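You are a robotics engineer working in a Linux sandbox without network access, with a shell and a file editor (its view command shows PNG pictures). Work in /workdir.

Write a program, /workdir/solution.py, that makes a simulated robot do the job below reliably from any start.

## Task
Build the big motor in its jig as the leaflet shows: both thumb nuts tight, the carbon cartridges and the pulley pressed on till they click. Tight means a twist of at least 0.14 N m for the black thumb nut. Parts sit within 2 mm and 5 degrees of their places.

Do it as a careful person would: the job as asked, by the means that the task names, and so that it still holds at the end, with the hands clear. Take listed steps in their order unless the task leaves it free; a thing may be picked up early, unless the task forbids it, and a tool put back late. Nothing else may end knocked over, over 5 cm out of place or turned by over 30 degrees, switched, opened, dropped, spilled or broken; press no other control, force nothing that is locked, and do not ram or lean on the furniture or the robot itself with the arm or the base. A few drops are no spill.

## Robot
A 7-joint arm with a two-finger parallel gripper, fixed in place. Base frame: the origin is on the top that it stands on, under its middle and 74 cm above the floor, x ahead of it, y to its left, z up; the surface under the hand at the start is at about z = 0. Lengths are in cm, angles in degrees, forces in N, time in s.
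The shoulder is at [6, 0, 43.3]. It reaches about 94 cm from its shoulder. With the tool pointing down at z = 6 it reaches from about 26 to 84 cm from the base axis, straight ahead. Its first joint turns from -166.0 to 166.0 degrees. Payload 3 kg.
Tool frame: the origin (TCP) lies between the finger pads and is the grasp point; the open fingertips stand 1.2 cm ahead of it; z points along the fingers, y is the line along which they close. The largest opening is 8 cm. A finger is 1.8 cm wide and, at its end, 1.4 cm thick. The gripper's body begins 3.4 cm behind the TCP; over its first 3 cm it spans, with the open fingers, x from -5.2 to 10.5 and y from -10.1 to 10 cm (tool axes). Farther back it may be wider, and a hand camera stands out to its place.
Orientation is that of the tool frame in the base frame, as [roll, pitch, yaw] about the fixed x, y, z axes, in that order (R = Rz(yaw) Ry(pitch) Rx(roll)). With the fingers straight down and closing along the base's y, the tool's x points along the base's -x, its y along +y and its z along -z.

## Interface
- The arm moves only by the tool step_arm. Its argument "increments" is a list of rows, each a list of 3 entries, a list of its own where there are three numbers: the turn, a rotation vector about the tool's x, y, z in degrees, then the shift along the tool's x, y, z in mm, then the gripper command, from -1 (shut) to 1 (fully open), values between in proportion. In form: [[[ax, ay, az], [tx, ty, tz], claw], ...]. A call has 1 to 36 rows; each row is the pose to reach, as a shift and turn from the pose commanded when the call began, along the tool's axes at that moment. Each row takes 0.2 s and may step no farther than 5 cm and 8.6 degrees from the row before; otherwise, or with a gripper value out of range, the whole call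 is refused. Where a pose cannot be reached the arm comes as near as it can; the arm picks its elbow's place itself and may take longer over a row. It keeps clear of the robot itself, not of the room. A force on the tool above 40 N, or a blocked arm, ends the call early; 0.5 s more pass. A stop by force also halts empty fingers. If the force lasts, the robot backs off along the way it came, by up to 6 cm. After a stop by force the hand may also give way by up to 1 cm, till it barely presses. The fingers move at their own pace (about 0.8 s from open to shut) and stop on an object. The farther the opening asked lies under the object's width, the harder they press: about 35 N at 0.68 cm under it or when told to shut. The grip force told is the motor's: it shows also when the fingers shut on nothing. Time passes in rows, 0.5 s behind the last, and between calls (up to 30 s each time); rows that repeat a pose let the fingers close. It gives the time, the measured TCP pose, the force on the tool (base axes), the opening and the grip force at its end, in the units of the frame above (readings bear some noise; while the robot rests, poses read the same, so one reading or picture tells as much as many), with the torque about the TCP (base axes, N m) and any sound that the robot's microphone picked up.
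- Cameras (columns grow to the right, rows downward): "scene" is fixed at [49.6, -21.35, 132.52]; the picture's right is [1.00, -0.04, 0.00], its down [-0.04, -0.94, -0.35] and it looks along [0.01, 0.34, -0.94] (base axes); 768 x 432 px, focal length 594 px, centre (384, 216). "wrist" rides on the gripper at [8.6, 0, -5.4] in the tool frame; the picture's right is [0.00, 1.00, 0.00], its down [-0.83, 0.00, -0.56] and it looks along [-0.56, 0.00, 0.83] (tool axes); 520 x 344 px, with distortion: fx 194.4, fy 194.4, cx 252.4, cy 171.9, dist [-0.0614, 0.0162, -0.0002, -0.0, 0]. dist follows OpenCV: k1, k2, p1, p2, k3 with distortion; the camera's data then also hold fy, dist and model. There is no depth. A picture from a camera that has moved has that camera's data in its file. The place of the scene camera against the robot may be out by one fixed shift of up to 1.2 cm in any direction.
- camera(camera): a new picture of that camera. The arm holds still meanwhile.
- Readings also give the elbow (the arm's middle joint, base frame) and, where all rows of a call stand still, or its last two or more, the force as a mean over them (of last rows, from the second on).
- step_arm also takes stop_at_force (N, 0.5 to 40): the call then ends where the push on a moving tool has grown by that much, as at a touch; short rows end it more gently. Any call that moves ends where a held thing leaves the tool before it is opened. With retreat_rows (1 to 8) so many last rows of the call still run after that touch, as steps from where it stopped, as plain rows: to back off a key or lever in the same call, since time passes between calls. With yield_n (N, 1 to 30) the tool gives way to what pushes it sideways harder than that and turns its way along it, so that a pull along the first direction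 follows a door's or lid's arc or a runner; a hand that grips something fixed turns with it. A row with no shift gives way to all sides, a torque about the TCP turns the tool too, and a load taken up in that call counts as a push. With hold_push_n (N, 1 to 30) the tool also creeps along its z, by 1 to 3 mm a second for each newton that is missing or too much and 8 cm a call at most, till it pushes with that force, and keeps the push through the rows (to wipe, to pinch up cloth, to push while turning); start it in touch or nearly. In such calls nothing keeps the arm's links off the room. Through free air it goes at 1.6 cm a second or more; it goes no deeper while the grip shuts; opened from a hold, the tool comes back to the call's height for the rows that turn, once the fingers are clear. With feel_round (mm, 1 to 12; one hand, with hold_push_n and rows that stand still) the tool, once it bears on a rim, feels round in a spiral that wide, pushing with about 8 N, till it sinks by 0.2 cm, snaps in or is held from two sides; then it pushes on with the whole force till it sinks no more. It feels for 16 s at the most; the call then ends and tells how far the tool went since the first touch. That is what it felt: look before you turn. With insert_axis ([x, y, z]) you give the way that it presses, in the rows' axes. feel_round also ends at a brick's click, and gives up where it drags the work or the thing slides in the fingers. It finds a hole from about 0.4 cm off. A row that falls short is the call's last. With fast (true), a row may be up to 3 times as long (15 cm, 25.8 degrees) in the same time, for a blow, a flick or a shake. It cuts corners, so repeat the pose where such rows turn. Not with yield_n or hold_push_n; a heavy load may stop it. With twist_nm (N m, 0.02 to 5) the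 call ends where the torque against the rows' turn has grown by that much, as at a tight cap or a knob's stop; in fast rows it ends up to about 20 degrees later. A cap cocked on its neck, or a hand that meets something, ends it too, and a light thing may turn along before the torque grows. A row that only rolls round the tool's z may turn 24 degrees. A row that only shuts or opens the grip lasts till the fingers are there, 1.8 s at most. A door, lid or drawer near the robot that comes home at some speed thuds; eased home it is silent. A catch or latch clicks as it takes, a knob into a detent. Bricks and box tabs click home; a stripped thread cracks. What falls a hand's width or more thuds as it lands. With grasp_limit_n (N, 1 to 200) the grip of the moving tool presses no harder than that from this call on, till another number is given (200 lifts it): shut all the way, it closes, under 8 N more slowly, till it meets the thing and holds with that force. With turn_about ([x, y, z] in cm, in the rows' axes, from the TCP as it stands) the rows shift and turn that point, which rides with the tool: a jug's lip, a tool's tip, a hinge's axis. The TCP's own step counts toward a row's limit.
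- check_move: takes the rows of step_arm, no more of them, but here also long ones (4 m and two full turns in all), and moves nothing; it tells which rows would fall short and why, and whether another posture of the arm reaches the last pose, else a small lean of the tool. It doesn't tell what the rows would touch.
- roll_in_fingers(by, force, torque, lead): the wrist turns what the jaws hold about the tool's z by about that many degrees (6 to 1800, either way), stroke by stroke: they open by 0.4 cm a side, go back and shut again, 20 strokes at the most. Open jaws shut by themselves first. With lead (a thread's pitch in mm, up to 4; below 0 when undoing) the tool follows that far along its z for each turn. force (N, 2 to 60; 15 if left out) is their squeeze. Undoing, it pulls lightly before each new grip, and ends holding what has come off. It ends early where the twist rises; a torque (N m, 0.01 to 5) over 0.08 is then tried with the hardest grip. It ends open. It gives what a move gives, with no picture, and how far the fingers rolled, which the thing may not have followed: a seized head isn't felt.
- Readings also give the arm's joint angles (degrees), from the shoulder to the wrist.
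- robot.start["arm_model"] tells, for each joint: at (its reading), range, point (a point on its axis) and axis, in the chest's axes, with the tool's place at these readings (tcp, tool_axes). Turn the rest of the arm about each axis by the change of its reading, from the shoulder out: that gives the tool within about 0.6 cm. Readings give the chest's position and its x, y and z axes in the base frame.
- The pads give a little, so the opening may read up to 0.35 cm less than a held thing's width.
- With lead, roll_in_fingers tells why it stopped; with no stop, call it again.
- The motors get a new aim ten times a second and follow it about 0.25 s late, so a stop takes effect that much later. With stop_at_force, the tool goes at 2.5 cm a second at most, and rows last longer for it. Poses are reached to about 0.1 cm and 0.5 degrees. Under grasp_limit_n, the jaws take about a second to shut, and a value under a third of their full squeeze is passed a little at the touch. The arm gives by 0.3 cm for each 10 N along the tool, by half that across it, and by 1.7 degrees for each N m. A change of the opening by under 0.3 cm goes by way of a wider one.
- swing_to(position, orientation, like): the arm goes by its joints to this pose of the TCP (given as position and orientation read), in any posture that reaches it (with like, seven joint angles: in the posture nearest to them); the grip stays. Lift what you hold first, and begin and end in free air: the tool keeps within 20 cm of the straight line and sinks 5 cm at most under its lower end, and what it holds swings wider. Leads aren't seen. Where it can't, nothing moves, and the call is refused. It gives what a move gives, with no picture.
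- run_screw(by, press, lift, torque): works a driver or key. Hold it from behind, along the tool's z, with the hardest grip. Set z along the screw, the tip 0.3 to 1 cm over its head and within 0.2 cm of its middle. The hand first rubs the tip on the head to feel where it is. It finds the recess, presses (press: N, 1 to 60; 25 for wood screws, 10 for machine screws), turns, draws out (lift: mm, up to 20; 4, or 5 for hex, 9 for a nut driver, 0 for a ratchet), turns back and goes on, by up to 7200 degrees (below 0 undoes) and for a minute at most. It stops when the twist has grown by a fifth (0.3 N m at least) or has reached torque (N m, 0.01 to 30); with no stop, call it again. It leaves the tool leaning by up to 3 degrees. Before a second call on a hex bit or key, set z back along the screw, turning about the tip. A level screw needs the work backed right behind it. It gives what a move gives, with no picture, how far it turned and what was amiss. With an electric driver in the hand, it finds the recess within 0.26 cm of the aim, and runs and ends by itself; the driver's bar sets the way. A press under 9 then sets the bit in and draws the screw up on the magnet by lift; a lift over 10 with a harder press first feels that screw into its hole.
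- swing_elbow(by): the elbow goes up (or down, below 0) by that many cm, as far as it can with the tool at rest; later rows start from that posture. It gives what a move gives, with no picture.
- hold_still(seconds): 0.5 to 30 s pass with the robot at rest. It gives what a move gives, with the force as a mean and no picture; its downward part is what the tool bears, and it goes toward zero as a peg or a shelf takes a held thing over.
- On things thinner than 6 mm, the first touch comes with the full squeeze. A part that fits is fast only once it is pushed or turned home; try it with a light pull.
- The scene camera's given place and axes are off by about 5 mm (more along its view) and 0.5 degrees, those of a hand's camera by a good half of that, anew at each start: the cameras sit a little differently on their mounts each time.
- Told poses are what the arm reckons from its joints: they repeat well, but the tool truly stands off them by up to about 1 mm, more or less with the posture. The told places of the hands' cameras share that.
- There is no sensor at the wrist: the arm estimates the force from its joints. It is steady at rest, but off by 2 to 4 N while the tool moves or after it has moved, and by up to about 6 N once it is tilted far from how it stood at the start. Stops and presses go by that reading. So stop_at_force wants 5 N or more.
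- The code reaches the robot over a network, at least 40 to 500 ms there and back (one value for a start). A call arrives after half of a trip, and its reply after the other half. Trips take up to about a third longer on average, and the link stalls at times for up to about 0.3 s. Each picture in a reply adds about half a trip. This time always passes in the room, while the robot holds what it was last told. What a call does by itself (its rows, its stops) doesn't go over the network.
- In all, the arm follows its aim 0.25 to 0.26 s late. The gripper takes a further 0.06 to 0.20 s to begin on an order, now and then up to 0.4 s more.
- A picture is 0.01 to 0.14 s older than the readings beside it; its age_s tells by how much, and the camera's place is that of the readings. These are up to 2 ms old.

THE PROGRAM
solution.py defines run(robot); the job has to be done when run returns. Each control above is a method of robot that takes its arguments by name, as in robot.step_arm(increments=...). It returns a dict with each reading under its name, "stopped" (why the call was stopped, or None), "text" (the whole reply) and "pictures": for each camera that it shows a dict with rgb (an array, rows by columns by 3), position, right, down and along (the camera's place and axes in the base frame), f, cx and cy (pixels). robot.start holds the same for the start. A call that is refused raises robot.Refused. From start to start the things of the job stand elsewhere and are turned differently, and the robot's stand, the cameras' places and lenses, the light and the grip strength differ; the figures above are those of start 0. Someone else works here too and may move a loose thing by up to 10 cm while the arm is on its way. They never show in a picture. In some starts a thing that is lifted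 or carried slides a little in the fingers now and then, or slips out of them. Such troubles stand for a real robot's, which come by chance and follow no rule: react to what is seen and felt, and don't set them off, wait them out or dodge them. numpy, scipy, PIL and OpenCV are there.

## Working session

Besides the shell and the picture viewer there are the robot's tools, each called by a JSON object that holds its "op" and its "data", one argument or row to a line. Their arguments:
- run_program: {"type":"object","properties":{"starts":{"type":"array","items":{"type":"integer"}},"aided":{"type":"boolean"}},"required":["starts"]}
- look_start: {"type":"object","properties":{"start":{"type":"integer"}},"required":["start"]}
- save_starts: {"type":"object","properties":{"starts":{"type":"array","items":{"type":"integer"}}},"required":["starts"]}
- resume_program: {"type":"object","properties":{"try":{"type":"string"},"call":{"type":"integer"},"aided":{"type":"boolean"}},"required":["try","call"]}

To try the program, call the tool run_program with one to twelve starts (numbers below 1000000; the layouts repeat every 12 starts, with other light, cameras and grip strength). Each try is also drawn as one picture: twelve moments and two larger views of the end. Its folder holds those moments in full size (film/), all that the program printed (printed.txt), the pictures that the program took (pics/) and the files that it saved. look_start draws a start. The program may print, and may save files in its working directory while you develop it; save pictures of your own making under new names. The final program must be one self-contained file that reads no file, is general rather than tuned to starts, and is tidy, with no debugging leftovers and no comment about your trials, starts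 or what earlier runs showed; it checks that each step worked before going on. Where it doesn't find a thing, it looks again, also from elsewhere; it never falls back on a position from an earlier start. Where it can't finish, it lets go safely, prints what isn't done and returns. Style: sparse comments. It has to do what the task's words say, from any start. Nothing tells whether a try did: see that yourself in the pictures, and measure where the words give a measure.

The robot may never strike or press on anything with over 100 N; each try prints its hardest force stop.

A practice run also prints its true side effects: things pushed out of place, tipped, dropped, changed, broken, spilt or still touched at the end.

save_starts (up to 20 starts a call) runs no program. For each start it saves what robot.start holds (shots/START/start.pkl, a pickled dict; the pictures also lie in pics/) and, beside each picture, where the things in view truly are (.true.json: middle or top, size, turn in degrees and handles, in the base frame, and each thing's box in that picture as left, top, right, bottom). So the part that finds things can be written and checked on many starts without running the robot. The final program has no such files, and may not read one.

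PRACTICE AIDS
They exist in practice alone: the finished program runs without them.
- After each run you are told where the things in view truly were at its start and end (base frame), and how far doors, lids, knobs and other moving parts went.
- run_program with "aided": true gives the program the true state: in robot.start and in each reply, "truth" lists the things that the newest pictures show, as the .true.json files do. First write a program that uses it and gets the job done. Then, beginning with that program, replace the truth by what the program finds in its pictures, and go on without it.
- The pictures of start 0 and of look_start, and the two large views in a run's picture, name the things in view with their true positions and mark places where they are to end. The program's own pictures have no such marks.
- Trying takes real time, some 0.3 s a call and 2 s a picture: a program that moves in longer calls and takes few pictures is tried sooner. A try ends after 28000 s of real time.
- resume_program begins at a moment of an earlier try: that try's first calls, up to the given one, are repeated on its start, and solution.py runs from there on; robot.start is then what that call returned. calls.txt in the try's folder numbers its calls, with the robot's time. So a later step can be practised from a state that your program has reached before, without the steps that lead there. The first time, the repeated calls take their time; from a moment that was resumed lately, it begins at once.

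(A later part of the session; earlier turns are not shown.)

```bash
cd /workdir; sed -n 18,42p src/b_models.py; cat src/d_room.py src/e_find.py
```

```text
def finger_corners(width):
    one = FINGER_CORNERS + Y * width / 2
    return np.vstack([one, one * (1, -1, 1)])


def finger_distances(Q, width):
    Q = np.stack([Q[..., 0], np.abs(Q[..., 1]) - width / 2, Q[..., 2]], -1)
    return np.min([piece.distance(Q) for piece in FINGER], 0)


def body_distances(Q):
    return np.min([piece.distance(Q) for piece in BODY], 0)


def finger_distance(Q, width):
    return finger_distances(Q[(np.abs(Q[:, 0]) < 3) & (np.abs(Q[:, 2] + 1) < 4)], width).min(initial=2.)


def body_distance(Q):
    return body_distances(Q[Q[:, 2] < -1.4]).min(initial=2.)


# ---------------------------------------------------------------- the parts



# ---------------------------------------------------------------- what stands where

class Thing:
    def __init__(self, shape, pose, kind=None):
        self.shape, self.pose, self.kind = shape, pose, kind
        self.fitted, self.moves, self.misses = False, 0, 0

    @property
    def middle(self):
        return self.pose(self.shape.middle)


class Room:
    def __init__(self):
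        self.jig, self.parts, self.fixed, self.held, self.solids = None, [], [], None, [(STAND, Pose())]

    def set_jig(self, jig):
        self.jig = jig
        self.fixed = [Thing(BELL, jig)] + [Thing(shape, jig @ pose) for shape, pose in FIXTURES]
        self.solids = [(STAND, Pose())] + [(k, jig) for k in (LEAFLET, *RAGS)]

    def things(self, *without):
        return [k for k in self.fixed + self.parts if k is not self.held and k not in without]

    def loose(self, kind=None):
        return [k for k in self.parts if not k.fitted and k is not self.held and kind in (None, k.kind)]

    def lacks(self, kind):
        return sum(k.kind is kind for k in self.parts) < KIT[kind]

    def floor(self, P, margin=0.):
        """Height of the board or the table under these points."""
        if self.jig is None:
            return np.full(np.shape(P)[:-1], BOARD_TOP)
        inside = BOARD.distance(self.jig.local(P) * (1, 1, 0)) < margin
        return self.jig.p[2] + BOARD_TOP * inside

    def has_room_for(self, new):
        """Whether a part could be there without reaching into something else."""
        P = new.pose(new.shape.cloud)
        return all(k.shape.distance(k.pose.local(P)).min() > -.3 for k in self.things(new)
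                   if norm(k.middle - new.middle) < k.shape.radius + new.shape.radius)

    def supports(self, thing):
        """Whether the part's lowest point is about on the ground."""
        P = thing.pose(thing.shape.hull)
        return -.3 < (P[:, 2] - self.floor(P, -.3)).min() and (P[:, 2] - self.floor(P, 1.)).min() < 1.3

    def before(self, thing):
        return lambda view: self.in_the_way(view.camera.p, thing.middle, thing.shape.radius, thing)

    def in_the_way(self, eye, point, radius, *without):
        """The things that may hide something of a ball at this point."""
        ray, found = unit(eye - point), []
        for thing in self.things(*without):
            along = max(0., (thing.middle - point) @ ray)
            if norm(thing.middle - point - along * ray) < radius + thing.shape.radius:
                found.append(thing)
        return found


class Obstacles:
    """All that the hand could touch near a place, for quick tests."""
    RIMS = {k: k.rims(.7) for k in (BOARD, STAND, LEAFLET, *RAGS)}

    def __init__(self, room, near, reach=20., without=(), extra=()):
        self.room = room
        clouds = [k.pose(k.shape.cloud) for k in room.things(*without) + list(extra)]
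        clouds += [pose(self.RIMS[solid]) for solid, pose in room.solids]
        edge = room.jig(self.RIMS[BOARD]) if room.jig else np.zeros((0, 3))
        self.cloud, self.edge = (P[np.linalg.norm((P - near)[:, :2], axis=1) < reach] for P in (np.vstack(clouds), edge))

    def ground(self, tool, width):
        """How far the hand keeps off the table and the board; its body needs a little more than the fingers."""
        tips, body, Q = tool(finger_corners(width)), tool(BODY_CORNERS), tool.local(self.edge)
        tips, body = ((P[:, 2] - self.room.floor(P, .1)).min() for P in (tips, body))
        return min(tips, finger_distance(Q, width) - .1, body - .15, body_distance(Q) - .2)

    def gaps(self, tool, width, sweep=(Z * 0,)):
        """How far the fingers and the hand's body keep off, with the hand shifted by each of `sweep`."""
        sweep = np.array(sweep)[:, None]
        Q = tool.local(self.cloud - sweep).reshape(-1, 3)
        tips, body = finger_distance(Q, width), body_distance(Q)
        corners = (tool(np.vstack([finger_corners(width), BODY_CORNERS])) + sweep).reshape(-1, 3)
        return tips, min(body, *[solid.distance(pose.local(corners)).min() for solid, pose in self.room.solids])

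    def room_for(self, shape, pose):
        Q = pose.local(self.cloud)
        return shape.distance(Q[np.linalg.norm(Q - shape.middle, axis=1) < shape.radius + 4]).min(initial=4.)


# ---------------------------------------------------------------- finding parts

# A line of tints (log R/G and log B/G, against the wood's), its breadth, the span of log brightness,
# and how much it counts against a material if it looks like the ground.
MATERIALS = {
    "red": ((1., .2), (.55, .05), .15, (-2.6, .3), 1.), "blue": ((-.7, .92), (-.35, .52), .1, (-2., .4), 1.),
    "brass": ((.02, -.3), (.22, -1.5), .1, (-1.5, 1.2), .7), "copper": ((.18, -.12), (.36, -.3), .08, (-1.2, .7), .7),
    "black": ((-.24, .35), (.05, -.05), .08, (-3., -.7), 1.), "white": ((-.19, .28), (-.1, .14), .04, (-.6, 1.), .7),
    "steel": ((-.23, .37), (-.1, .14), .04, (-.9, 1.4), .6), "mirror": ((-.25, .36), (0, 0), .05, (-1.5, 1.4), .1),
    "race": ((-.2, .33), (.3, .27), .08, (-1.2, 1.2), .7), "seal": ((.08, .28), (.6, .27), .08, (-1.3, .5), 1.),
    "mixed": ((-.25, .33), (.3, -.2), .1, (-2., -.3), .5), "ribbed": ((-.19, .28), (-.1, .14), .04, (-.9, 1.), .7)}
CHANNEL = {name: k for k, name in enumerate(MATERIALS)}
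CLUTTER, SHOWN, EDGES, SLANTS = *range(len(MATERIALS), len(MATERIALS) + 3), 8
TABLE_TINT, WOOD_TINTS = (-.27, .32), ((.18, -.33), (.3, -.48))


def tints(rgb):
    level = np.log(rgb + 3)
    return level[..., ::2] - level[..., 1:2], level[..., 1]


def likeness(tint, a, b, breadth):
    a, run = np.float32(a), np.float32(b) - np.float32(a)
    u, v = tint[..., 0] - a[0], tint[..., 1] - a[1]
    share = np.clip((u * run[0] + v * run[1]) / max(run @ run, 1e-6), 0, 1)
    return np.exp(((u - share * run[0]) ** 2 + (v - share * run[1]) ** 2) / (-2 * breadth ** 2))


def between(x, low, high, soft=.2):
    return np.clip(np.minimum(x - low, high - x) / soft + 1, 0, 1)


def dots(view, P, radius):
    """Where balls round these points show."""
    mask, Q = np.zeros(view.size[::-1], np.uint8), view.camera.local(P)
    ahead = Q[:, 2] > .4 * np.hypot(Q[:, 0], Q[:, 1]) + .5
    sizes = np.round(2 * radius * view.focal[0] / Q[ahead, 2] + 2).astype(int)
    uv = np.round(view.project(P[ahead])).astype(np.int32)
    for size in np.unique(sizes):
        cv2.polylines(mask, np.repeat(uv[sizes == size, None], 2, 1), False, 1, int(size))
    return mask > 0


class Clues:
    """What each pixel of a view says for a material, for clutter and for an edge of each slant."""

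    def __init__(self, view, room):
        self.view, self.outlines = view, {}
        tint, level = tints(view.smooth)
        tint = tint - room.wood
        rays = view.rays(2)
        eye = room.jig.local(view.camera.p)
        rays = rays @ room.jig.R
        spot, low = (eye + rays * ((eye[2] - z) / np.maximum(-rays[:, 2:], .05)) for z in (BOARD_TOP, 0))
        on_board = view.spread(BOARD.distance(spot * (1, 1, 0)) < 0, 2)
        off_limits = (WORKSPACE.distance(spot) > 0) | (LABEL.distance(spot) < .01)
        off_limits |= ~view.shows(view.camera.p + 30 * rays @ room.jig.R.T, .2, -9)
        for solid, pose in room.solids:
            off_limits |= solid.hides(pose.local(room.jig(low)), pose.local(view.camera.p), .3)
        ground = np.where(on_board, likeness(tint, (0, 0), (0, 0), .05), likeness(tint, TABLE_TINT, TABLE_TINT, .035))
        self.hidden = view.spread(off_limits, 2) | dots(view, room.jig(BOARD_RIMS), .15)
        self.hidden[[0, -1]] = self.hidden[:, [0, -1]] = True
        weight = cv2.resize(ground * ~self.hidden + 1e-4, None, fx=.125, fy=.125, interpolation=cv2.INTER_AREA)
        coarse = cv2.resize(level, weight.shape[::-1], interpolation=cv2.INTER_AREA)
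        light = cv2.GaussianBlur(weight * coarse, (0, 0), 4) / cv2.GaussianBlur(weight, (0, 0), 4)
        level = level - cv2.resize(light, level.shape[::-1])
        ground = np.minimum(1.3 * ground, 1) * between(level, -.45, .45, .25)
        layers = [(1 - ground) * (1.5 * likeness(tint, a, b, breadth) * between(level, *span) - .5) - doubt * ground
                  for a, b, breadth, span, doubt in MATERIALS.values()]
        steps = self.steps(view)
        busy = cv2.blur(np.max(steps, 0), (7, 7))
        for name, cap in (("ribbed", 1.5 * busy), ("white", 1 - 1.3 * busy)):
            layers[CHANNEL[name]] = np.minimum(layers[CHANNEL[name]], cap)
        self.layers = (100 * np.stack(layers + [1 - ground, np.ones_like(ground)] + steps)).astype(np.int8)
        self.cover([])

    @staticmethod
    def steps(view):
        gx, gy = (cv2.Sobel(view.smooth, -1, *k, scale=1 / 8) for k in ((1, 0), (0, 1)))
        xx, xy, yy = (gx * gx).sum(2), (gx * gy).sum(2), (gy * gy).sum(2)
        floor, layers = 12 + .25 * cv2.blur(view.smooth.mean(2), (5, 5)), []
        for a in np.arange(SLANTS) * np.pi / SLANTS:
            c, s = float(np.cos(a)), float(np.sin(a))
            across = np.maximum(c * c * xx + 2 * c * s * xy + s * s * yy, 0)
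            step = np.sqrt(across) * (across / (xx + yy + 1e-3)) ** 2 / floor
            layers.append(np.clip(cv2.dilate(step, CROSS) / .12 - .7, -.6, 1))
        return layers

    def cover(self, things):
        """Leave out of account what these things explain."""
        self.open = ~self.hidden
        for thing in things:
            self.explain(thing)

    def explain(self, thing):
        if thing.pose not in self.outlines:
            self.outlines[thing.pose] = np.flatnonzero(dots(self.view, thing.pose(thing.shape.points), .28))
        self.open.flat[self.outlines[thing.pose]] = False

    def read(self, channels, uv):
        height, width = self.hidden.shape
        u, v = (np.clip(uv[..., k] + .5, 0, n - 1).astype(np.int32) for k, n in enumerate((width, height)))
        index = v * width + u
        return self.layers.take(index + channels * (height * width)) * self.open.take(index)

    def marks(self, kind, poses):
        """Stencil points of a part in these poses, with their channels and weights and the pose each belongs to."""
        found = [stencil_for(kind, pose, self.view.camera.p) for pose in poses]
        P, T, channels, weights = (np.concatenate(k) for k in zip(*found))
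        uv = self.view.project(P)
        along = self.view.project(P + .02 * T) - uv
        slant = np.round(np.arctan2(-along[:, 0], along[:, 1]) * SLANTS / np.pi).astype(int) % SLANTS
        channels = (channels + slant * (channels == EDGES)).astype(np.int32)
        return P, uv, channels, weights, np.cumsum([0] + [len(k[0]) for k in found[:-1]])

    def slide(self, kind, poses, shifts):
        """Evidence for each pose at each of the level shifts."""
        P, uv, channels, weights, firsts = self.marks(kind, poses)
        slopes = np.stack([self.view.project(P + k) - self.view.project(P - k) for k in (X, Y)]).reshape(2, -1) / 2
        spots = (shifts[:, :2].astype(np.float32) @ slopes.astype(np.float32)).reshape(len(shifts), -1, 2)
        return np.add.reduceat(self.read(channels, spots + uv.astype(np.float32)) * (weights / 100), firsts, 1)

    def weigh(self, kind, pose):
        """The evidence for a part, the most that this view could give, and the most if nothing were hidden."""
        _, uv, channels, weights, _ = self.marks(kind, [pose])
        most = weights.clip(0)
        return np.array([self.read(channels, uv) @ weights / 100, self.read(SHOWN, uv) @ most / 100, most.sum()])


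CROSS = cv2.getStructuringElement(cv2.MORPH_CROSS, (3, 3))
BOARD_RIMS = Convex(BOARD.corners.clip((-99, -99, 0))).rims(.2)


@functools.cache
def stencil(shape, azimuth, tilt, distance):
    """Points on the faces, on the edges and just outside a shape as seen from one side."""
    eye = shape.middle + distance * rot(Z * azimuth) @ rot(Y * tilt) @ Z
    facing = np.sum(shape.normals * unit(eye - shape.points), 1)
    faces = np.flatnonzero(facing > .15)
    area = shape.areas[faces] * facing[faces]
    faces = faces[np.searchsorted(np.cumsum(area), (np.arange(60) + .5) / 60 * area.sum())]
    faces = faces[~shape.hides(shape.points[faces] + .05 * shape.normals[faces], eye)]
    step = max(.2, shape.radius / 9)
    P, T = shape.edges(eye, step)
    ray = unit(P - eye)
    length = step * np.linalg.norm(np.cross(T, ray), axis=1)
    beside = np.stack([P + k * unit(np.cross(T, ray)) for k in (.4, -.4)])
    behind = (beside + 2 * shape.radius * unit(beside - eye)).reshape(-1, 3)
    clear = ~shape.hides(behind, eye).reshape(2, -1)
    points = np.vstack([shape.points[faces], P, beside[clear]])
    tangents = np.vstack([np.tile(X, (len(faces), 1)), T, np.tile(X, (clear.sum(), 1))])
    channels = np.r_[[CHANNEL[k] for k in shape.materials[faces]], [EDGES] * len(P), [CLUTTER] * clear.sum()]
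    weights = np.r_[[area.sum() / 60] * len(faces), length * np.where(clear.any(0), .45, .2),
                    -.2 * np.tile(length, (2, 1))[clear]]
    return points, tangents, channels.astype(int), weights.astype(np.float32)


def stencil_for(kind, pose, eye):
    x, y, z = pose.local(eye) - kind.shape.middle
    azimuth, tilt = math.degrees(math.atan2(y, x)), math.degrees(math.atan2(math.hypot(x, y), z))
    if kind.turns:
        key = 15 * round(azimuth / 15), 12 * round(tilt / 12)
    else:
        key, pose = (0, 6 * round(tilt / 6)), pose @ at(yaw=azimuth)
    points, tangents, channels, weights = stencil(kind.shape, *key, 12 if math.hypot(x, y, z) < 18 else 26)
    return pose(points), tangents @ pose.R.T, channels, weights


class Finder:
    """Explains a set of views by the parts that stand or lie about."""
    TILE = 4.

    def __init__(self, room, views):
        self.room, self.clues = room, [Clues(view, room) for view in views]
        self.cover()

    def cover(self, *without):
        for k in self.clues:
            k.cover(self.room.things(*without))

    def nearest(self, point, count=4):
        seeing = [k for k in self.clues if k.view.shows(point[None], -.5)[0] and norm(k.view.camera.p - point) < 48]
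        return sorted(seeing, key=lambda k: norm(k.view.camera.p - point))[:count]

    def judge(self, thing):
        """Notes the evidence for a thing, which share of the possible that is, and how much of it was in view."""
        evidence, possible, whole = sum((k.weigh(thing.kind, thing.pose) for k in self.nearest(thing.middle)),
                                        np.zeros(3))
        views = max(1, len(self.nearest(thing.middle)))
        thing.evidence, thing.quality = evidence / views, evidence / max(possible, .3 * whole, 1e-3)
        thing.seen = possible / max(whole, 1e-3) * views
        return thing

    def polish(self, thing, spread=(.5, .5, .04, .2, .2, 10), reaches=(3, 2, 1.5, 1.5)):
        views, others = [k.view for k in self.nearest(thing.middle)], self.room.before(thing)
        thing.hits = np.zeros(0)
        if views:
            thing.pose = refine(thing.shape, thing.pose, views, spread, others=others, reaches=reaches)
            thing.hits = agreement(thing.shape, thing.pose, views, others)
        return self.judge(thing)

    def freed(self, kind, pose):
        return self.polish(Thing(kind.shape, pose, kind), (.5, .5, .4, 10, 10, 10), (5, 3, 2, 1.5, 1.5))

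    def study(self, thing, raised=False):
        """Settle from close views how a part rests: on the ground or, if `raised`, perhaps on something else."""
        kind, dice = thing.kind, np.random.default_rng(0)
        poses = [k.pose for k in self.guesses(thing.middle * (1, 1, 0), kind, kind.rests, 1.)]
        poses += [k.turned(Z * 180, k(kind.shape.middle)) for k in poses if abs(k.axis[2]) < .9 and not kind.reversible]
        level = [self.polish(Thing(kind.shape, k, kind)) for k in poses + [thing.pose] * (raised or not poses)]
        count, most = (max(3, *k) for k in ([len(k.hits) for k in level], [k.evidence for k in level]))

        def merit(k):
            return np.sum(k.hits - .35) / count + .3 * k.evidence / most + .03 * (k.pose.axis[2] > .9)

        level.sort(key=merit, reverse=True)
        loose = [self.freed(kind, k.pose) for k in level[:2]]
        for _ in range(30 * (level[0].hits.sum() < .45 * len(level[0].hits) and level[0].quality > .2)):
            kick = dice.normal(size=6) * np.repeat([.3, 15], 3)
            loose.append(self.freed(kind, nudged(max(loose, key=merit).pose, kick, kind.shape.middle)))
        best = max((k for k in loose if raised or self.room.supports(k)), key=merit, default=level[0])
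        differs = angle(best.pose.R[2], level[0].pose.R[2]) > 4.5 or abs(best.middle[2] - level[0].middle[2]) > .4
        return best if differs and merit(best) > merit(level[0]) + .1 else level[0]

    def hunt(self, kind, spot):
        """The part that best explains the views near this spot, at any height and turned in any way, or None."""
        clues, shape, found = self.nearest(spot), kind.shape, []
        shifts = lifted(np.mgrid[-4:4.1:.4, -4:4.1:.4].reshape(2, -1).T, 0)
        spins = range(0, 360 // kind.turns, 45) if kind.turns else [0]
        turns = [rot(Z * yaw) @ rot(Y * tilt) @ rot(Z * (spin - yaw)) for tilt in range(0, 91 if kind.reversible else 181, 30)
                 for yaw in np.arange(0, 360, 30 / max(np.sin(np.radians(tilt)), .05)) for spin in spins]
        top = max(k.pose(k.shape.hull)[:, 2].max() for k in self.room.things()) + 1
        for height, R in itertools.product(np.arange(BOARD_TOP + .5, top, .8) if clues else [], turns):
            pose = Pose((*spot[:2], height) - R @ shape.middle, R)
            evidence = sum(k.slide(kind, [pose], shifts) for k in clues)
            found.append((evidence.max(), pose.moved(shifts[evidence.argmax()])))
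        things = [self.freed(kind, pose) for _, pose in sorted(found, key=lambda k: -k[0])[:25]]
        things = [k for k in things if k.hits.sum() > .4 * len(k.hits) + 5 and k.quality > .25 and self.room.has_room_for(k)]
        return max(things, key=lambda k: k.evidence * k.hits.mean(), default=None)

    def spots(self):
        """Middles of the tiles in which something unexplained shows."""
        low, high = WORKSPACE.corners.min(0), WORKSPACE.corners.max(0)
        grid = np.mgrid[low[0]:high[0]:.4, low[1]:high[1]:.4].reshape(2, -1).T
        P = self.room.jig(lifted(grid, 0))
        P[:, 2], busy = self.room.floor(P), np.zeros(len(P), bool)
        for height in (.6, 2.2, 5.):
            clutter, shown = np.zeros((2, len(P)))
            for k in self.clues:
                near = np.linalg.norm(P - k.view.camera.p, axis=1) < 42
                near &= k.view.camera.local(P)[:, 2] > 6
                uv = k.view.project(P[near] + Z * height)
                clutter[near] += k.read(CLUTTER, uv)
                shown[near] += k.read(SHOWN, uv)
            busy |= (shown >= 100 * min(2, len(self.clues))) & (clutter > .72 * shown)
        tiles, counts = np.unique(np.round(grid[busy] / self.TILE), axis=0, return_counts=True)
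        return list(self.room.jig(lifted(tiles[counts > 1] * self.TILE, 0)))

    def guesses(self, spot, kind, rests, reach=TILE / 2 + .7):
        """The likeliest place of a part near this spot, for each way that it may rest."""
        clues = self.nearest(spot + Z * (self.room.floor(spot) + 1), 3)
        step = .25 if kind.shape.radius < 2 else .35
        shifts = lifted(np.mgrid[-reach:reach + .01:step, -reach:reach + .01:step].reshape(2, -1).T, 0)
        floors, found = self.room.floor(spot + shifts, .3), []
        for rest, floor in itertools.product(rests if clues else [], np.unique(floors)):
            span = 360 // kind.turns if kind.turns and abs(rest[2, 2]) > .99 else 360 * (abs(rest[2, 2]) < .99)
            yaws = np.arange(0, span or 1, 15 if kind.shape.radius < 3 else 9)
            poses = [kind.resting(rot(Z * yaw) @ rest, spot[:2], floor) for yaw in yaws]
            level = shifts[floors == floor]
            evidence = np.hstack([sum(k.slide(kind, poses[n:n + 8], level) for k in clues) for n in range(0, len(poses), 8)])
            best = np.unravel_index(evidence.argmax(), evidence.shape)
            found.append(self.judge(Thing(kind.shape, poses[best[1]].moved(level[best[0]]), kind)))
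        return found

    def likely(self, spot, kind):
        """Whether enough of a main colour of the part shows near this spot."""
        reach = self.TILE / 2 + kind.shape.radius / 2
        P = spot + lifted(np.mgrid[-reach:reach:.3, -reach:reach:.3].reshape(2, -1).T, self.room.floor(spot) + 1)
        areas = [(k.read(CHANNEL[colour], k.view.project(P)) > 30).sum() * .09
                 for k in self.nearest(P.mean(0), 3) for colour in kind.colours]
        return max(areas, default=0) > .25 * kind.shape.radius

    def accept(self, guesses, least):
        """Take the guesses that explain most, one by one, as long as each still adds something."""
        taken, guesses = [], [k for k in guesses if k.quality > least - .15]
        polished = set()
        while guesses:
            best = max(guesses, key=lambda k: k.evidence)
            if best not in polished:
                polished.add(self.polish(best))
                continue
            guesses.remove(best)
            if best.quality > least and best.seen > .8 and self.room.lacks(best.kind) and self.room.has_room_for(best):
                taken.append(best)
                self.room.parts.append(best)
                for k in self.clues:
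                    k.explain(best)
                guesses = [self.judge(k) if norm(k.middle - best.middle) < 15 else k for k in guesses]
                guesses = [k for k in guesses if k.quality > least - .15 and self.room.lacks(k.kind)]
        return taken

    def search(self):
        pegs = [Thing(BEARING.shape, self.room.jig @ at(*xy, PEG_SHOULDER), BEARING) for xy in PEGS]
        taken = self.accept([self.judge(k) for k in pegs], .3)
        for lying, least in ((False, .5), (True, .22)):
            taken += self.accept([guess for spot in self.spots() for kind in KIT
                                  if self.room.lacks(kind) and self.likely(spot, kind)
                                  for guess in self.guesses(spot, kind, [k for k in kind.rests
                                                                         if lying or abs(k[2, 2]) > .99])], least)
        return taken


def find_jig(views):
    """The jig's rough pose and the tint of its board, or None."""
    size, centre = 161, np.array([50., 0.])
    P = lifted(np.mgrid[:size, :size][::-1].reshape(2, -1).T - size // 2 + centre, BOARD_TOP)
    seen = [(k.shows(P), tints(sample(k.smooth, k.project(P)))[0]) for k in views]
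    votes = sum(shown * (2 * likeness(tint, *WOOD_TINTS, .11) - 1) for shown, tint in seen)
    wood = np.clip(votes, -1, 1).reshape(size, size).astype(np.float32)
    found = []
    for yaw in range(0, 180, 2):
        warp = cv2.getRotationMatrix2D((size // 2, size // 2), yaw, 1)
        upright = cv2.warpAffine(wood, warp, (size, size))
        inner, outer = (cv2.boxFilter(upright, -1, k, normalize=False) for k in ((73, 33), (81, 41)))
        _, score, _, spot = cv2.minMaxLoc(2 * inner - outer)
        found.append((score, yaw, cv2.invertAffineTransform(warp) @ (*spot, 1) - size // 2 + centre))
    score, yaw, middle = max(found, key=lambda k: k[0])
    if score < .4 * 72 * 32:
        return None
    shape = Group([(PLANK, Pose()), (BELL, Pose())] + FIXTURES, BOARD.corners.mean(0))
    jigs = [refine(shape, at(*middle, 0, k) @ at(*-shape.middle[:2]), views, [2, 2, .05, .05, .05, 3],
                   reaches=(6, 5, 4, 3, 2, 2)) for k in (yaw, yaw + 180)]
    jig = max(jigs, key=lambda k: agreement(shape, k, views).mean())
    on_board = BOARD.distance(jig.local(P) * (1, 1, 0)) < -.9
    return at(*jig.p[:2], 0, jig.yaw), np.median(np.vstack([tint[shown & on_board] for shown, tint in seen]), 0)
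```

```bash
cd /workdir; cat src/f_arm.py src/g_plan.py
```

```text
# ---------------------------------------------------------------- the arm

DOWN = np.diag([-1., 1., -1.])
CEILING = 14.8


def pointing(yaw, pitch=0.):
    """Tool axes, fingers down. The camera looks toward `yaw`; a positive pitch raises the camera's side."""
    return rot(Z * yaw) @ DOWN @ rot(Y * pitch)


def floats(v):
    return [float(k) for k in v]


class Trouble(Exception):
    pass


class Lost(Trouble):
    pass


class Kinematics:
    REST = np.array([0., 10., 0., 110., 0., 60., -45.])
    ELBOW = (30., 170.)

    def __init__(self, start):
        model, chest = start["arm_model"], np.array(start["chest position"])
        self.zero, self.range = np.array(model["at"]), np.array(model["range"])
        self.points, self.axes = np.array(model["point"]) + chest, unit(model["axis"])
        self.tool = Pose(model["tcp"] + chest, Rotation.from_euler("xyz", start["orientation"], True).as_matrix())
        self.shoulder, self.solved = self.points[1], {}
        self.longest, self.shortest = (norm(self.forward(np.r_[self.REST[:3], k, self.REST[4:]])[1][5] - self.shoulder)
                                       for k in self.ELBOW)
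        wrist = self.tool.local(self.points[5])
        self.wrist_back, self.wrist_side = -wrist[2], norm(wrist[:2])

    def forward(self, q):
        R, p, points, axes = np.eye(3), np.zeros(3), np.zeros((7, 3)), np.zeros((7, 3))
        for k in range(7):
            points[k], axes[k] = R @ self.points[k] + p, R @ self.axes[k]
            turn = rot(axes[k] * (q[k] - self.zero[k]))
            R, p = turn @ R, points[k] + turn @ (p - points[k])
        return Pose(p, R) @ self.tool, points, axes

    def slack(self, p, axis):
        """How much farther the arm could stretch or fold with the tool at p."""
        arm = p - self.wrist_back * axis - self.shoulder
        along = np.sum(arm * axis, -1)
        span = np.hypot(along, np.sqrt(np.sum(arm * arm, -1) - along ** 2) - self.wrist_side)
        return np.minimum(self.longest - span, span - self.shortest)

    def eased(self, pose):
        """The pose, leant just enough that the arm has slack."""
        side = unit(np.cross(Z, pose.p - self.shoulder)) * (1 if norm(pose.p - self.shoulder) < 60 else -1)
        leant = (pose.turned(side * k) for k in range(0, 50, 2))
        return next((k for k in leant if self.slack(k.p, k.axis) > 0), pose)

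    def polar(self, pose):
        """Azimuth and radius about the shoulder, height, lean, and the twist within the last joint's span."""
        out = pose.p - self.shoulder
        R = rot(Z * -heading(out)) @ pose.R
        lean = turn_onto(-Z, R[:, 2])
        twist = wrap(heading(-(lean.T @ R)[:, 0]) - 45) + 45
        return np.array([heading(out), norm(out[:2]), pose.p[2], *rotvec(lean)[:2], twist])

    def from_polar(self, v):
        turn = rot(Z * v[0])
        return Pose(self.shoulder * (1, 1, 0) + turn @ (v[1], 0, v[2]), turn @ rot((*v[3:5], 0)) @ pointing(v[5]))

    def solve(self, goal, margin=6.):
        key = (*np.round(goal.p), *np.round(goal.R[:, 1:] * 25).flat)
        if key not in self.solved:
            self.solved[key] = self.descend(goal, margin) if self.slack(goal.p, goal.axis) > 0 else None
        return self.solved[key]

    def descend(self, goal, margin):
        azimuth, *_, twist = self.polar(goal)
        q, ease = self.REST + [azimuth, 0, 0, 0, 0, 0, 45 - twist], np.array([1, 1, .5, 1, 1, 1, 1])
        lo, hi = self.range[:, 0] + margin, self.range[:, 1] - margin
        lo[3], hi[3] = self.ELBOW
        for _ in range(30):
            q = np.clip(q, lo, hi)
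            pose, points, axes = self.forward(q)
            error = np.r_[goal.p - pose.p, 20 * np.radians(rotvec(goal.R @ pose.R.T))]
            if norm(error) < .1:
                return q
            J = np.vstack([np.cross(axes, pose.p - points).T, 20 * axes.T]) * ease
            for _ in range(2):
                step = J.T @ np.linalg.solve(J @ J.T + (1 + .5 * norm(error)) * np.eye(6), error)
                J = J * ~(((q <= lo) & (step < 0)) | ((q >= hi) & (step > 0)))
            step = np.degrees(step) * ease
            if np.abs(step).max() < .02:
                break
            q = q + step * min(1, 25 / np.abs(step).max())
        return None


class Arm:
    def __init__(self, robot, room):
        self.robot, self.room, self.kinematics, self.mount = robot, room, Kinematics(robot.start), Pose()
        self.clicks, self.in_hand, self.held_width = 0, None, 0.
        self.read(robot.start)
        self.aim, self.opening, self.squeeze = self.tool, self.width, 15.
        self.lens = self.tool.inv() @ View(robot.start["pictures"]["wrist"], self.tool, self.width, self.mount).told

    def read(self, reply):
        self.reply = reply
        self.tool = Pose(reply["position"], Rotation.from_euler("xyz", reply["orientation"], True).as_matrix())
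        self.width, self.force = reply["grip_width"], np.array(reply["wrist_force"])
        self.clicks += any(k in str(reply.get("heard")) for k in ("snap", "click"))
        return reply

    def row(self, pose):
        step = self.aim.inv() @ pose
        return [floats(rotvec(step.R)), floats(step.p * 10), float(np.clip(self.opening / 4 - 1, -1, 1))]

    def rows(self, poses, step=4., turn=8.):
        path, last = [], self.aim
        for pose in poses:
            far, round_ = last.gap(pose)
            rolls = far < 1e-3 and angle(last.axis, pose.axis) < .01
            n = max(1, int(np.ceil(max(far / step, round_ / (turn * (2.5 if rolls else 1))) - 1e-6)))
            path += [last.toward(pose, (k + 1) / n) for k in range(n)]
            last = pose
        return path

    def follow(self, poses, step=4., turn=8., hold=0, **options):
        """Go through the poses in rows; tells why the arm stopped short, or None."""
        path = self.rows(poses, step, turn) + [poses[-1]] * hold
        for k in range(0, len(path), 36):
            rows, begin = path[k:k + 36], self.aim
            reply = self.read(self.robot.step_arm(increments=[self.row(p) for p in rows],
                                                  grasp_limit_n=self.squeeze, **options))
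            short = "out of reach" in reply["text"] and "out of reach"
            self.aim, way = rows[-1], rows[-1].p - begin.p
            if "row's line" in reply["text"] and len(poses) == 1 and norm(way) > 1e-3:
                self.aim = begin.toward(rows[-1], (self.tool.p - begin.p) @ way / (way @ way))
            elif reply["stopped"] or short or "commanded pose" in reply["text"] or "hold_push_n" in options:
                self.aim = self.tool
            if self.room.held and not self.opening and (self.width < self.held_width / 2 or "left the" in str(reply["stopped"])):
                raise Trouble(f"the {self.room.held.kind.name} slipped out of the fingers")
            if reply["stopped"] or short:
                return reply["stopped"] or short
        return None

    def go(self, pose, **options):
        return self.follow([pose], **options)

    def shift(self, by, **options):
        return self.go(self.aim.moved(by), **options)

    def fingers(self, opening, squeeze=None):
        self.opening, self.squeeze = opening, squeeze or self.squeeze
        self.go(self.aim, hold=0 if opening else 2)

    def feel(self, pose, force, step):
        """Go toward the pose until the push has grown by this force."""
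        return self.go(pose, step=step, stop_at_force=force)

    def reach(self, pose):
        """Go to a pose near things, stopping at a touch."""
        for _ in range(2):
            self.go(pose, step=.5, stop_at_force=8, hold=1)
            if norm(self.tool.p - pose.p) < .3:
                return
            self.resync()
        raise Trouble("the hand met something on its way")

    def settle(self, pose):
        for _ in range(3):
            self.go(pose, step=.5, hold=1)
            error = self.tool.p - pose.p
            if norm(error * (1, 1, .35)) < .04:
                return
            self.aim = self.aim.moved(.8 * error)

    def carry(self, pose, **options):
        stop = self.go(pose, **options)
        if stop:
            raise Trouble(f"the arm was stopped ({stop})")

    def take(self, thing):
        self.room.held, self.in_hand, self.held_width = thing, self.tool.inv() @ thing.pose, self.width

    def load(self):
        return Thing(self.room.held.shape, self.tool @ self.in_hand)

    def let_go(self, opening):
        self.room.held = None
        self.fingers(opening)
        self.go(self.aim)

    def withdraw(self):
        """Rise clear of everything, and open the fingers if they are empty."""
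        high = self.overhead(self.aim)
        self.shift(Z * min(2.5, high.p[2] - self.aim.p[2]), step=1.)
        self.follow(self.shaft(self.aim, high) + [high])
        if not self.room.held:
            self.opening = 8.
        self.go(self.aim, hold=1)

    def look(self):
        picture = self.robot.camera(camera="wrist")["pictures"]["wrist"]
        return View(picture, self.tool, self.width, self.mount)

    def overhead(self, pose, ceiling=CEILING):
        """The pose, raised until the hand and what it holds are above everything."""
        corners = [finger_corners(8), BODY_CORNERS] + ([self.in_hand(self.room.held.shape.hull)] if self.room.held else [])
        raised = pose
        for _ in range(2):
            rise = max(0., ceiling - raised(np.vstack(corners))[:, 2].min())
            raised = self.kinematics.eased(Pose(raised.p + Z * rise, pose.R))
        return raised

    def shaft(self, low, high):
        """The way straight up between two poses, without them."""
        shares = np.arange(2, high.p[2] - low.p[2] - 1, 2) / max(high.p[2] - low.p[2], 1)
        path = [self.kinematics.eased(Pose(low.p + k * (high.p - low.p), low.R)) for k in shares]
        return path if low.gap(high)[1] > .1 else []

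    def arch(self, begin, end):
        a, b = self.kinematics.polar(begin), self.kinematics.polar(end)
        sweep = np.radians(abs(b[0] - a[0])) * max(a[1], b[1])
        length, turn = np.hypot(sweep, norm(b[1:3] - a[1:3])), abs(b[0] - a[0] + b[5] - a[5]) + norm(b[3:5] - a[3:5])
        n = int(max(length / 4, turn / 7.5)) + 1
        bulge = min(max(0., 32 - (a[1] + b[1]) / 2), sweep / 2)
        return [self.kinematics.from_polar(a + s * (b - a) + np.eye(6)[1] * bulge * 4 * s * (1 - s))
                for s in np.arange(1, n + 1) / n]

    def leeway(self, path):
        middle = np.mean([k.p for k in path], 0)
        obstacles = Obstacles(self.room, middle, 20 + max(norm(k.p - middle) for k in path))
        width, held = max(self.width, self.opening), self.room.held
        gaps = [min(obstacles.ground(k, width), *obstacles.gaps(k, width)) for k in path]
        if held:
            poses = [k @ self.in_hand for k in path]
            corners = [k(held.shape.hull) for k in poses]
            gaps = np.min([gaps, [obstacles.room_for(held.shape, k) for k in poses],
                           [(k[:, 2] - self.room.floor(k, 1)).min() for k in corners]], 0)
        return np.array(gaps)

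    def route(self, goal):
        direct = [self.kinematics.eased(k) for k in self.arch(self.aim, goal)]
        if self.aim.gap(goal)[0] < 15 and self.leeway(self.rows(direct, 1, 4)).min() > 1.7:
            return direct
        for ceiling in (CEILING, CEILING + 6, CEILING + 14):
            begin, end = self.overhead(self.aim, ceiling), self.overhead(goal, ceiling)
            above = [self.overhead(k, ceiling) for k in self.arch(begin, end)]
            if self.leeway(above).min() > 1:
                break
        return (self.shaft(self.aim, begin) + [begin] * (begin.gap(self.aim)[0] > .05) + above
                + self.shaft(goal, end)[::-1] + [goal] * (end.gap(goal)[0] > 0))

    def travel(self, goal, exact=True):
        for again in range(3):
            if again == 2:
                self.unwind(goal)
            stop = self.follow(self.route(goal), step=4.8, turn=8.4, hold=1)
            shift, turn = self.tool.gap(goal)
            if stop and stop != "out of reach":
                break
            if shift < .7 and turn < 3:
                return self.resync(.5)
            note('  short', shift, turn, tail(self.reply), self.reply['joint angles'])  #dev
            self.resync()
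            if not exact and shift < 8:
                return self.go(self.aim, hold=1)
        raise Trouble(f"the arm didn't get there ({stop or 'it fell short'})")

    def unwind(self, goal):
        """High above everything, swing the joints into the posture that suits the goal."""
        for _ in range(12):
            self.resync()
            if self.overhead(self.aim, CEILING + 12).p[2] > self.aim.p[2] + 1:
                self.go(self.kinematics.eased(self.aim.moved(Z * 3)))
        above = self.overhead(goal, CEILING + 12)
        posture = self.kinematics.solve(above)
        if posture is None or self.overhead(self.tool, CEILING + 6).p[2] > self.tool.p[2]:
            return
        with contextlib.suppress(self.robot.Refused):
            angles = Rotation.from_matrix(above.R).as_euler("xyz", True)
            self.read(self.robot.swing_to(position=floats(above.p), orientation=floats(angles), like=floats(posture)))
            note('  swung', posture, self.reply['joint angles'], tail(self.reply))  #dev
            self.resync()

    def resync(self, share=1.):
        """Rows count from the commanded pose, which isn't told: in free air it is near the measured one."""
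        self.aim = self.aim.toward(self.tool, share)

    def vantage(self, target, distance, yaw, pitch):
        """A free and reachable pose, as near to the wish as can be, from which the camera sees the target."""
        obstacles = Obstacles(self.room, target, 45)
        changes = itertools.product((0, 20, -20, 45, -45, 70, -70, 100, -100, 140, -140, 180), (0, 12, -15, -30, -45, -60),
                                    (0, 3, 6, 10))
        for turn, tip, back in sorted(changes, key=lambda k: abs(k[0]) / 25 + abs(k[1]) / 12 + k[2] / 3):
            R = pointing(yaw + turn, pitch + tip)
            pose = Pose(target - R @ (self.lens.p + (distance + back) * self.lens.axis), R)
            if (self.kinematics.slack(pose.p, pose.axis) > 3 and obstacles.ground(pose, 8) > 1.7
                    and min(obstacles.gaps(pose, 8, Z * np.arange(0, 10, 2)[:, None])) > 1.5
                    and not STAND.hides(target[None], pose(self.lens.p), .5)[0]
                    and self.kinematics.solve(pose) is not None and self.reaches(pose)):
                return pose
        return None

    def reaches(self, pose):
        path = self.arch(self.aim, self.overhead(pose))
        rows = path[::-1][::max(4, len(path) // 8)][::-1] + [pose]
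        return "fall short" not in self.robot.check_move(increments=[self.row(k) for k in rows])["text"]


# ---------------------------------------------------------------- choosing grasps

class Grasp:
    """`pose` is the tool in the part's frame; `overlap` is the length of the line of contact."""

    def __init__(self, pose, hold, overlap, cost=0.):
        self.pose, self.hold, self.overlap = pose, hold, overlap
        self.cost = cost + hold.cost + 3 * max(0., 1.1 - overlap) + .3 * (1.8 - min(overlap, 1.8))


@functools.cache
def grasps(kind):
    """Grips along each hold at every pitch: through the pad's middle, or biting only so far past the line."""
    found = []
    for hold in kind.holds:
        length, along, line = norm(hold.b - hold.a), unit(hold.b - hold.a), spaced(hold.a, hold.b, .04)
        depths = [k for k in (-.4, -.3, -.2, -.1, .05, .2, .35, .5, .7, 1., 1.4, 1.9, 2.5, 3.2) if k <= length / 2 + .01]
        for closing, pitch in itertools.product([hold.closing, -hold.closing][:1 + bool(kind.turns)], range(0, 360, 6)):
            axis = rot(closing * pitch) @ -along
            R = np.column_stack([np.cross(closing, axis), closing, axis])
            across = unit(axis - (axis @ along) * along)
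            full = .7 * (axis @ across) + .9 * abs(R[:, 0] @ across)
            for bite in [full] + [k for k in hold.bites if k < full and axis @ across > .5]:
                for s in depths + [length - k for k in depths] if bite == full else np.arange(-.4, length + .5, .3):
                    pose = Pose(hold.a + s * along - .5 * axis - (full - bite) * across, R)
                    Q = pose.local(line)
                    overlap = length * np.mean((np.abs(Q[:, 0]) < .85) & (Q[:, 2] > -.55) & (Q[:, 2] < 1.2))
                    if overlap > (.27 if pitch % 180 == 0 else .45):
                        found.append(Grasp(pose, hold, overlap, 2 * (full - bite)))
    return found


class Stance:
    """A part's pose with the hand on it: how wide the fingers open and which way the hand comes and goes."""

    def __init__(self, pose, grasp, opening, way, cost):
        self.pose, self.grasp, self.opening, self.way, self.cost = pose, grasp, opening, way, cost

    @property
    def tool(self):
        return self.pose @ self.grasp.pose


class Site:
    """The ways in which the hand could be on a part that stands in one of these poses."""
    SWEEP = np.array([.5, 1.1, 1.8, 2.7, 3.8, 5., 6.5, 8.5])[:, None]

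    def __init__(self, arm, thing, poses, lean=66., twists=(-105, 195), plays=(1., .6), upward=False):
        self.arm, self.thing, self.poses = arm, thing, poses
        self.lean, self.twists, self.plays, self.upward = lean, twists, plays, upward
        self.obstacles = Obstacles(arm.room, poses[0](thing.shape.middle), without=[thing])
        self.rated, self.culprits = {}, {}

    def choices(self):
        """The grasps that aren't ruled out at once, with their bounds."""
        choices = grasps(self.thing.kind)
        bounds = np.vstack([self.bounds(choices[k:k + 100]) for k in range(0, len(choices), 100)])
        keep = np.flatnonzero(np.isfinite(bounds).any(1))
        return [choices[k] for k in keep], bounds[keep]

    def bounds(self, choices):
        """A quick lower bound on the cost of each grasp in each pose."""
        kinematics = self.arm.kinematics
        R = np.einsum("sij,gjk->gsik", [k.R for k in self.poses], [g.pose.R for g in choices])
        p = np.stack([k([g.pose.p for g in choices]) for k in self.poses], 1)
        lean, out = np.degrees(np.arccos(np.clip(-R[..., 2, 2], -1, 1))), p - kinematics.shoulder
        twist = wrap(np.degrees(np.arctan2(R[..., 1, 1], R[..., 0, 1]) - np.arctan2(out[..., 1], out[..., 0])) - 135) + 45
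        slack = np.minimum(kinematics.slack(p, R[..., 2]), kinematics.slack(p + 4 * Z, R[..., 2]))
        fine = ((lean <= self.lean) & (np.abs(R[..., 2, 1]) < .45) & (slack > .1)
                & (twist > self.twists[0]) & (twist < self.twists[1]))
        corners = p[fine][:, None] + np.einsum("nij,cj->nci", R[fine], np.vstack([finger_corners(2), BODY_CORNERS[:48]]))
        fine[fine] = (corners[..., 2] - self.arm.room.floor(corners, -1.5)).min(1) > .02
        cost = lean / 25 + (lean / 30) ** 2 + 8 * R[..., 2, 1] ** 2 + ((twist - 45) / 170) ** 2 + .4 * (1.5 - slack).clip(0)
        return np.where(fine, cost, np.inf)

    def ways(self, pose, tool):
        """The directions in which the part can leave, each with its cost."""
        ways = [(Z, 0.)]
        if not self.upward and tool.axis[2] > -.97:
            ways += [(-tool.axis, .3), (unit(unit(tool.axis * (-1, -1, 0)) + .1 * Z), 2.)]
        P = pose(self.thing.shape.hull)
        swept = [(P + (self.SWEEP * way)[:, None]).reshape(-1, 3) for way, _ in ways]
        return [k for k, P in zip(ways, swept) if STAND.distance(P).min() > .15]

    def blindness(self, pose, tool):
        """A cost for things that would hide a small part from the camera."""
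        shape, cost = self.thing.shape, 0.
        cloud = self.obstacles.cloud - pose(shape.middle)
        for rise in (0, 3) if shape.radius < 2 else ():
            ray = unit(tool(self.arm.lens.p) + Z * rise - pose(shape.middle))
            ahead = cloud[cloud @ ray > 1.5]
            cost += 1.5 * (1 - np.linalg.norm(np.cross(ahead, ray), axis=1).min(initial=1.))
        return cost

    def rate(self, pose, grasp, base):
        tool, best = pose @ grasp.pose, None
        own = grasp.pose.local(self.thing.shape.cloud)
        if self.obstacles.gaps(tool, grasp.hold.width)[0] < .07:
            return None
        base += self.blindness(pose, tool)
        for extra, play in enumerate(self.plays):
            opening = min(8., grasp.hold.width + play)
            ground = self.obstacles.ground(tool, opening)
            tips, body = self.obstacles.gaps(tool, opening)
            if ground < .02 or body < .2:
                return None
            if tips < .07:
                continue
            for way, toll in self.ways(pose, tool):
                Q = (own - (self.SWEEP * way @ tool.R)[:, None]).reshape(-1, 3)
                swept = self.obstacles.gaps(tool, opening, self.SWEEP * way)
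                near, bulk = min(tips, swept[0]), min(body, swept[1], body_distance(Q))
                cost = (base + .5 * extra + toll + 4 * max(0., .5 - near) + 2.5 * max(0., 1 - bulk)
                        + 4 * max(0., .25 - ground))
                if near > .07 and bulk > .2 and finger_distance(Q, opening) > .1 and (not best or cost < best.cost):
                    best = Stance(pose, grasp, opening, way, cost)
            if best and best.cost < base + .5:
                break
        return best

    def blame(self, tool, width):
        """Remember the points nearest to the hand, which are likely to be in the way of other grasps too."""
        Q = tool.local(self.obstacles.cloud)
        for distances in (finger_distances(Q, width), finger_distances(Q, width + self.plays[-1]), body_distances(Q)):
            if distances.min(initial=1) < .8:
                self.culprits[distances.argmin()] = [k.local(self.obstacles.cloud[distances.argmin()]) for k in self.poses]

    def raised(self, grasp, bounds):
        """The bounds, with what the remembered points add to them."""
        rows = np.flatnonzero(np.isfinite(bounds))
        if not self.culprits or not len(rows):
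            return bounds
        Q, bounds = grasp.pose.local(np.array(list(self.culprits.values()))[:, rows]), bounds.copy()
        shut, *tips = (finger_distances(Q, grasp.hold.width + play).min(0) for play in (0, *self.plays))
        tips, body = np.max(tips, 0), body_distances(Q).min(0)
        bounds[rows] += np.where((np.minimum(shut, tips) < .07) | (body < .2), np.inf,
                                 4 * (.5 - tips).clip(0) + 2.5 * (1 - body).clip(0))
        return bounds

    def best(self, grasp, bases, limit):
        best, bounds = None, self.raised(grasp, np.where(bases < limit, bases, np.inf))
        while bounds.min() < limit:
            k = bounds.argmin()
            if (grasp, k) not in self.rated:
                self.rated[grasp, k] = self.rate(self.poses[k], grasp, bases[k])
            stance, bound, bounds[k] = self.rated[grasp, k], bounds[k], np.inf
            if stance and stance.cost < limit and self.arm.kinematics.solve(stance.tool) is not None:
                best, limit = stance, stance.cost - .2
            if not stance or stance.cost > bound + .3:
                self.blame(self.poses[k] @ grasp.pose, grasp.hold.width)
                bounds = self.raised(grasp, np.where(bounds < limit, bases, np.inf))
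        return best

    def stance(self, grasp, limit=25.):
        return self.best(grasp, self.bounds([grasp])[0], limit)


def choose(here, there, limit=25., patience=1200):
    """The best grasp that works at both sites, as a pair of stances."""
    choices, first = here.choices
    if not choices:
        return None
    second, best = there.bounds(choices), None
    least, patience = np.array([g.cost for g in choices]) + first.min(1) + second.min(1), patience + len(here.rated)
    for k in np.argsort(least):
        if least[k] >= limit or len(here.rated) + len(there.rated) > patience:
            break
        grasp = choices[k]
        ending = there.raised(grasp, second[k]).min()
        if grasp.cost + first[k].min() + ending >= limit or body_distance(grasp.pose.local(here.thing.shape.cloud)) < .2:
            continue
        begin = here.best(grasp, first[k], limit - grasp.cost - ending)
        end = begin and there.best(grasp, second[k], limit - grasp.cost - begin.cost)
        if end:
            best, limit = (begin, end), .85 * (grasp.cost + begin.cost + end.cost) - .2
    return best


def upright_hand(arm, point, width, thing):
    """The hand pointing down at this point with room round it, turned as little from its present yaw as can be."""
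    obstacles, yaw = Obstacles(arm.room, point, without=[thing]), heading(arm.aim.R[:, 1]) - 90

    def cost(turn):
        tool = Pose(point, pointing(yaw + turn))
        tips, body = obstacles.gaps(tool, width, np.vstack([Z * 0, Site.SWEEP * Z]))
        twist = arm.kinematics.polar(tool)[5]
        return abs(turn) / 90 + 20 * max(0., .2 - tips) + 10 * max(0., .4 - body) + .2 * max(0., abs(twist - 45) - 145)

    return Pose(point, pointing(yaw + min(range(-180, 180, 5), key=cost)))


def free_spots(arm, thing, count=3):
    """Level places with room round them and in easy reach, the best first."""
    room, radius = arm.room, thing.shape.radius
    P = room.jig(lifted(np.mgrid[-30:31:1.5, -18:19:1.5].reshape(2, -1).T, 0))
    P = P[room.floor(P, radius + 1.5) == room.floor(P, -radius - .7)]
    cloud = thinned(Obstacles(room, room.jig.p, 60, [thing]).cloud, 1.)
    clear = np.array([(np.hypot(*(cloud - p)[:, :2].T) - .3 * cloud[:, 2].clip(0, 12)).min() for p in P]) - radius
    reach = np.abs(np.hypot(*(P - arm.kinematics.shoulder)[:, :2].T) - 48)
    merit = clear.clip(None, 7) - .3 * (reach - 7).clip(0) - .03 * np.hypot(*(P - thing.middle)[:, :2].T)
    spots = []
    for p in P[np.argsort(-merit)][clear[np.argsort(-merit)] > 1]:
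        if len(spots) < count and all(norm(p - k) > 8 for k in spots):
            spots.append(p)
    return spots


def stages(arm, thing, rest):
    """Sites at which the part could be put down in this rest. A squat part may be let go a little askew."""
    kind, spots, play = thing.kind, free_spots(arm, thing), .2 * (rest[2, 2] < .9)
    for tilts in [(0,), (10, -10), (18, -18)][:3 if kind.squat else 1]:
        for spot in spots:
            turns = [rot(Z * yaw) @ rot(Y * tilt) @ rest for tilt in tilts for yaw in range(0, 360, 15)]
            yield Site(arm, thing, [kind.resting(R, spot[:2], arm.room.floor(spot) + play) for R in turns], plays=(1.2,))
```

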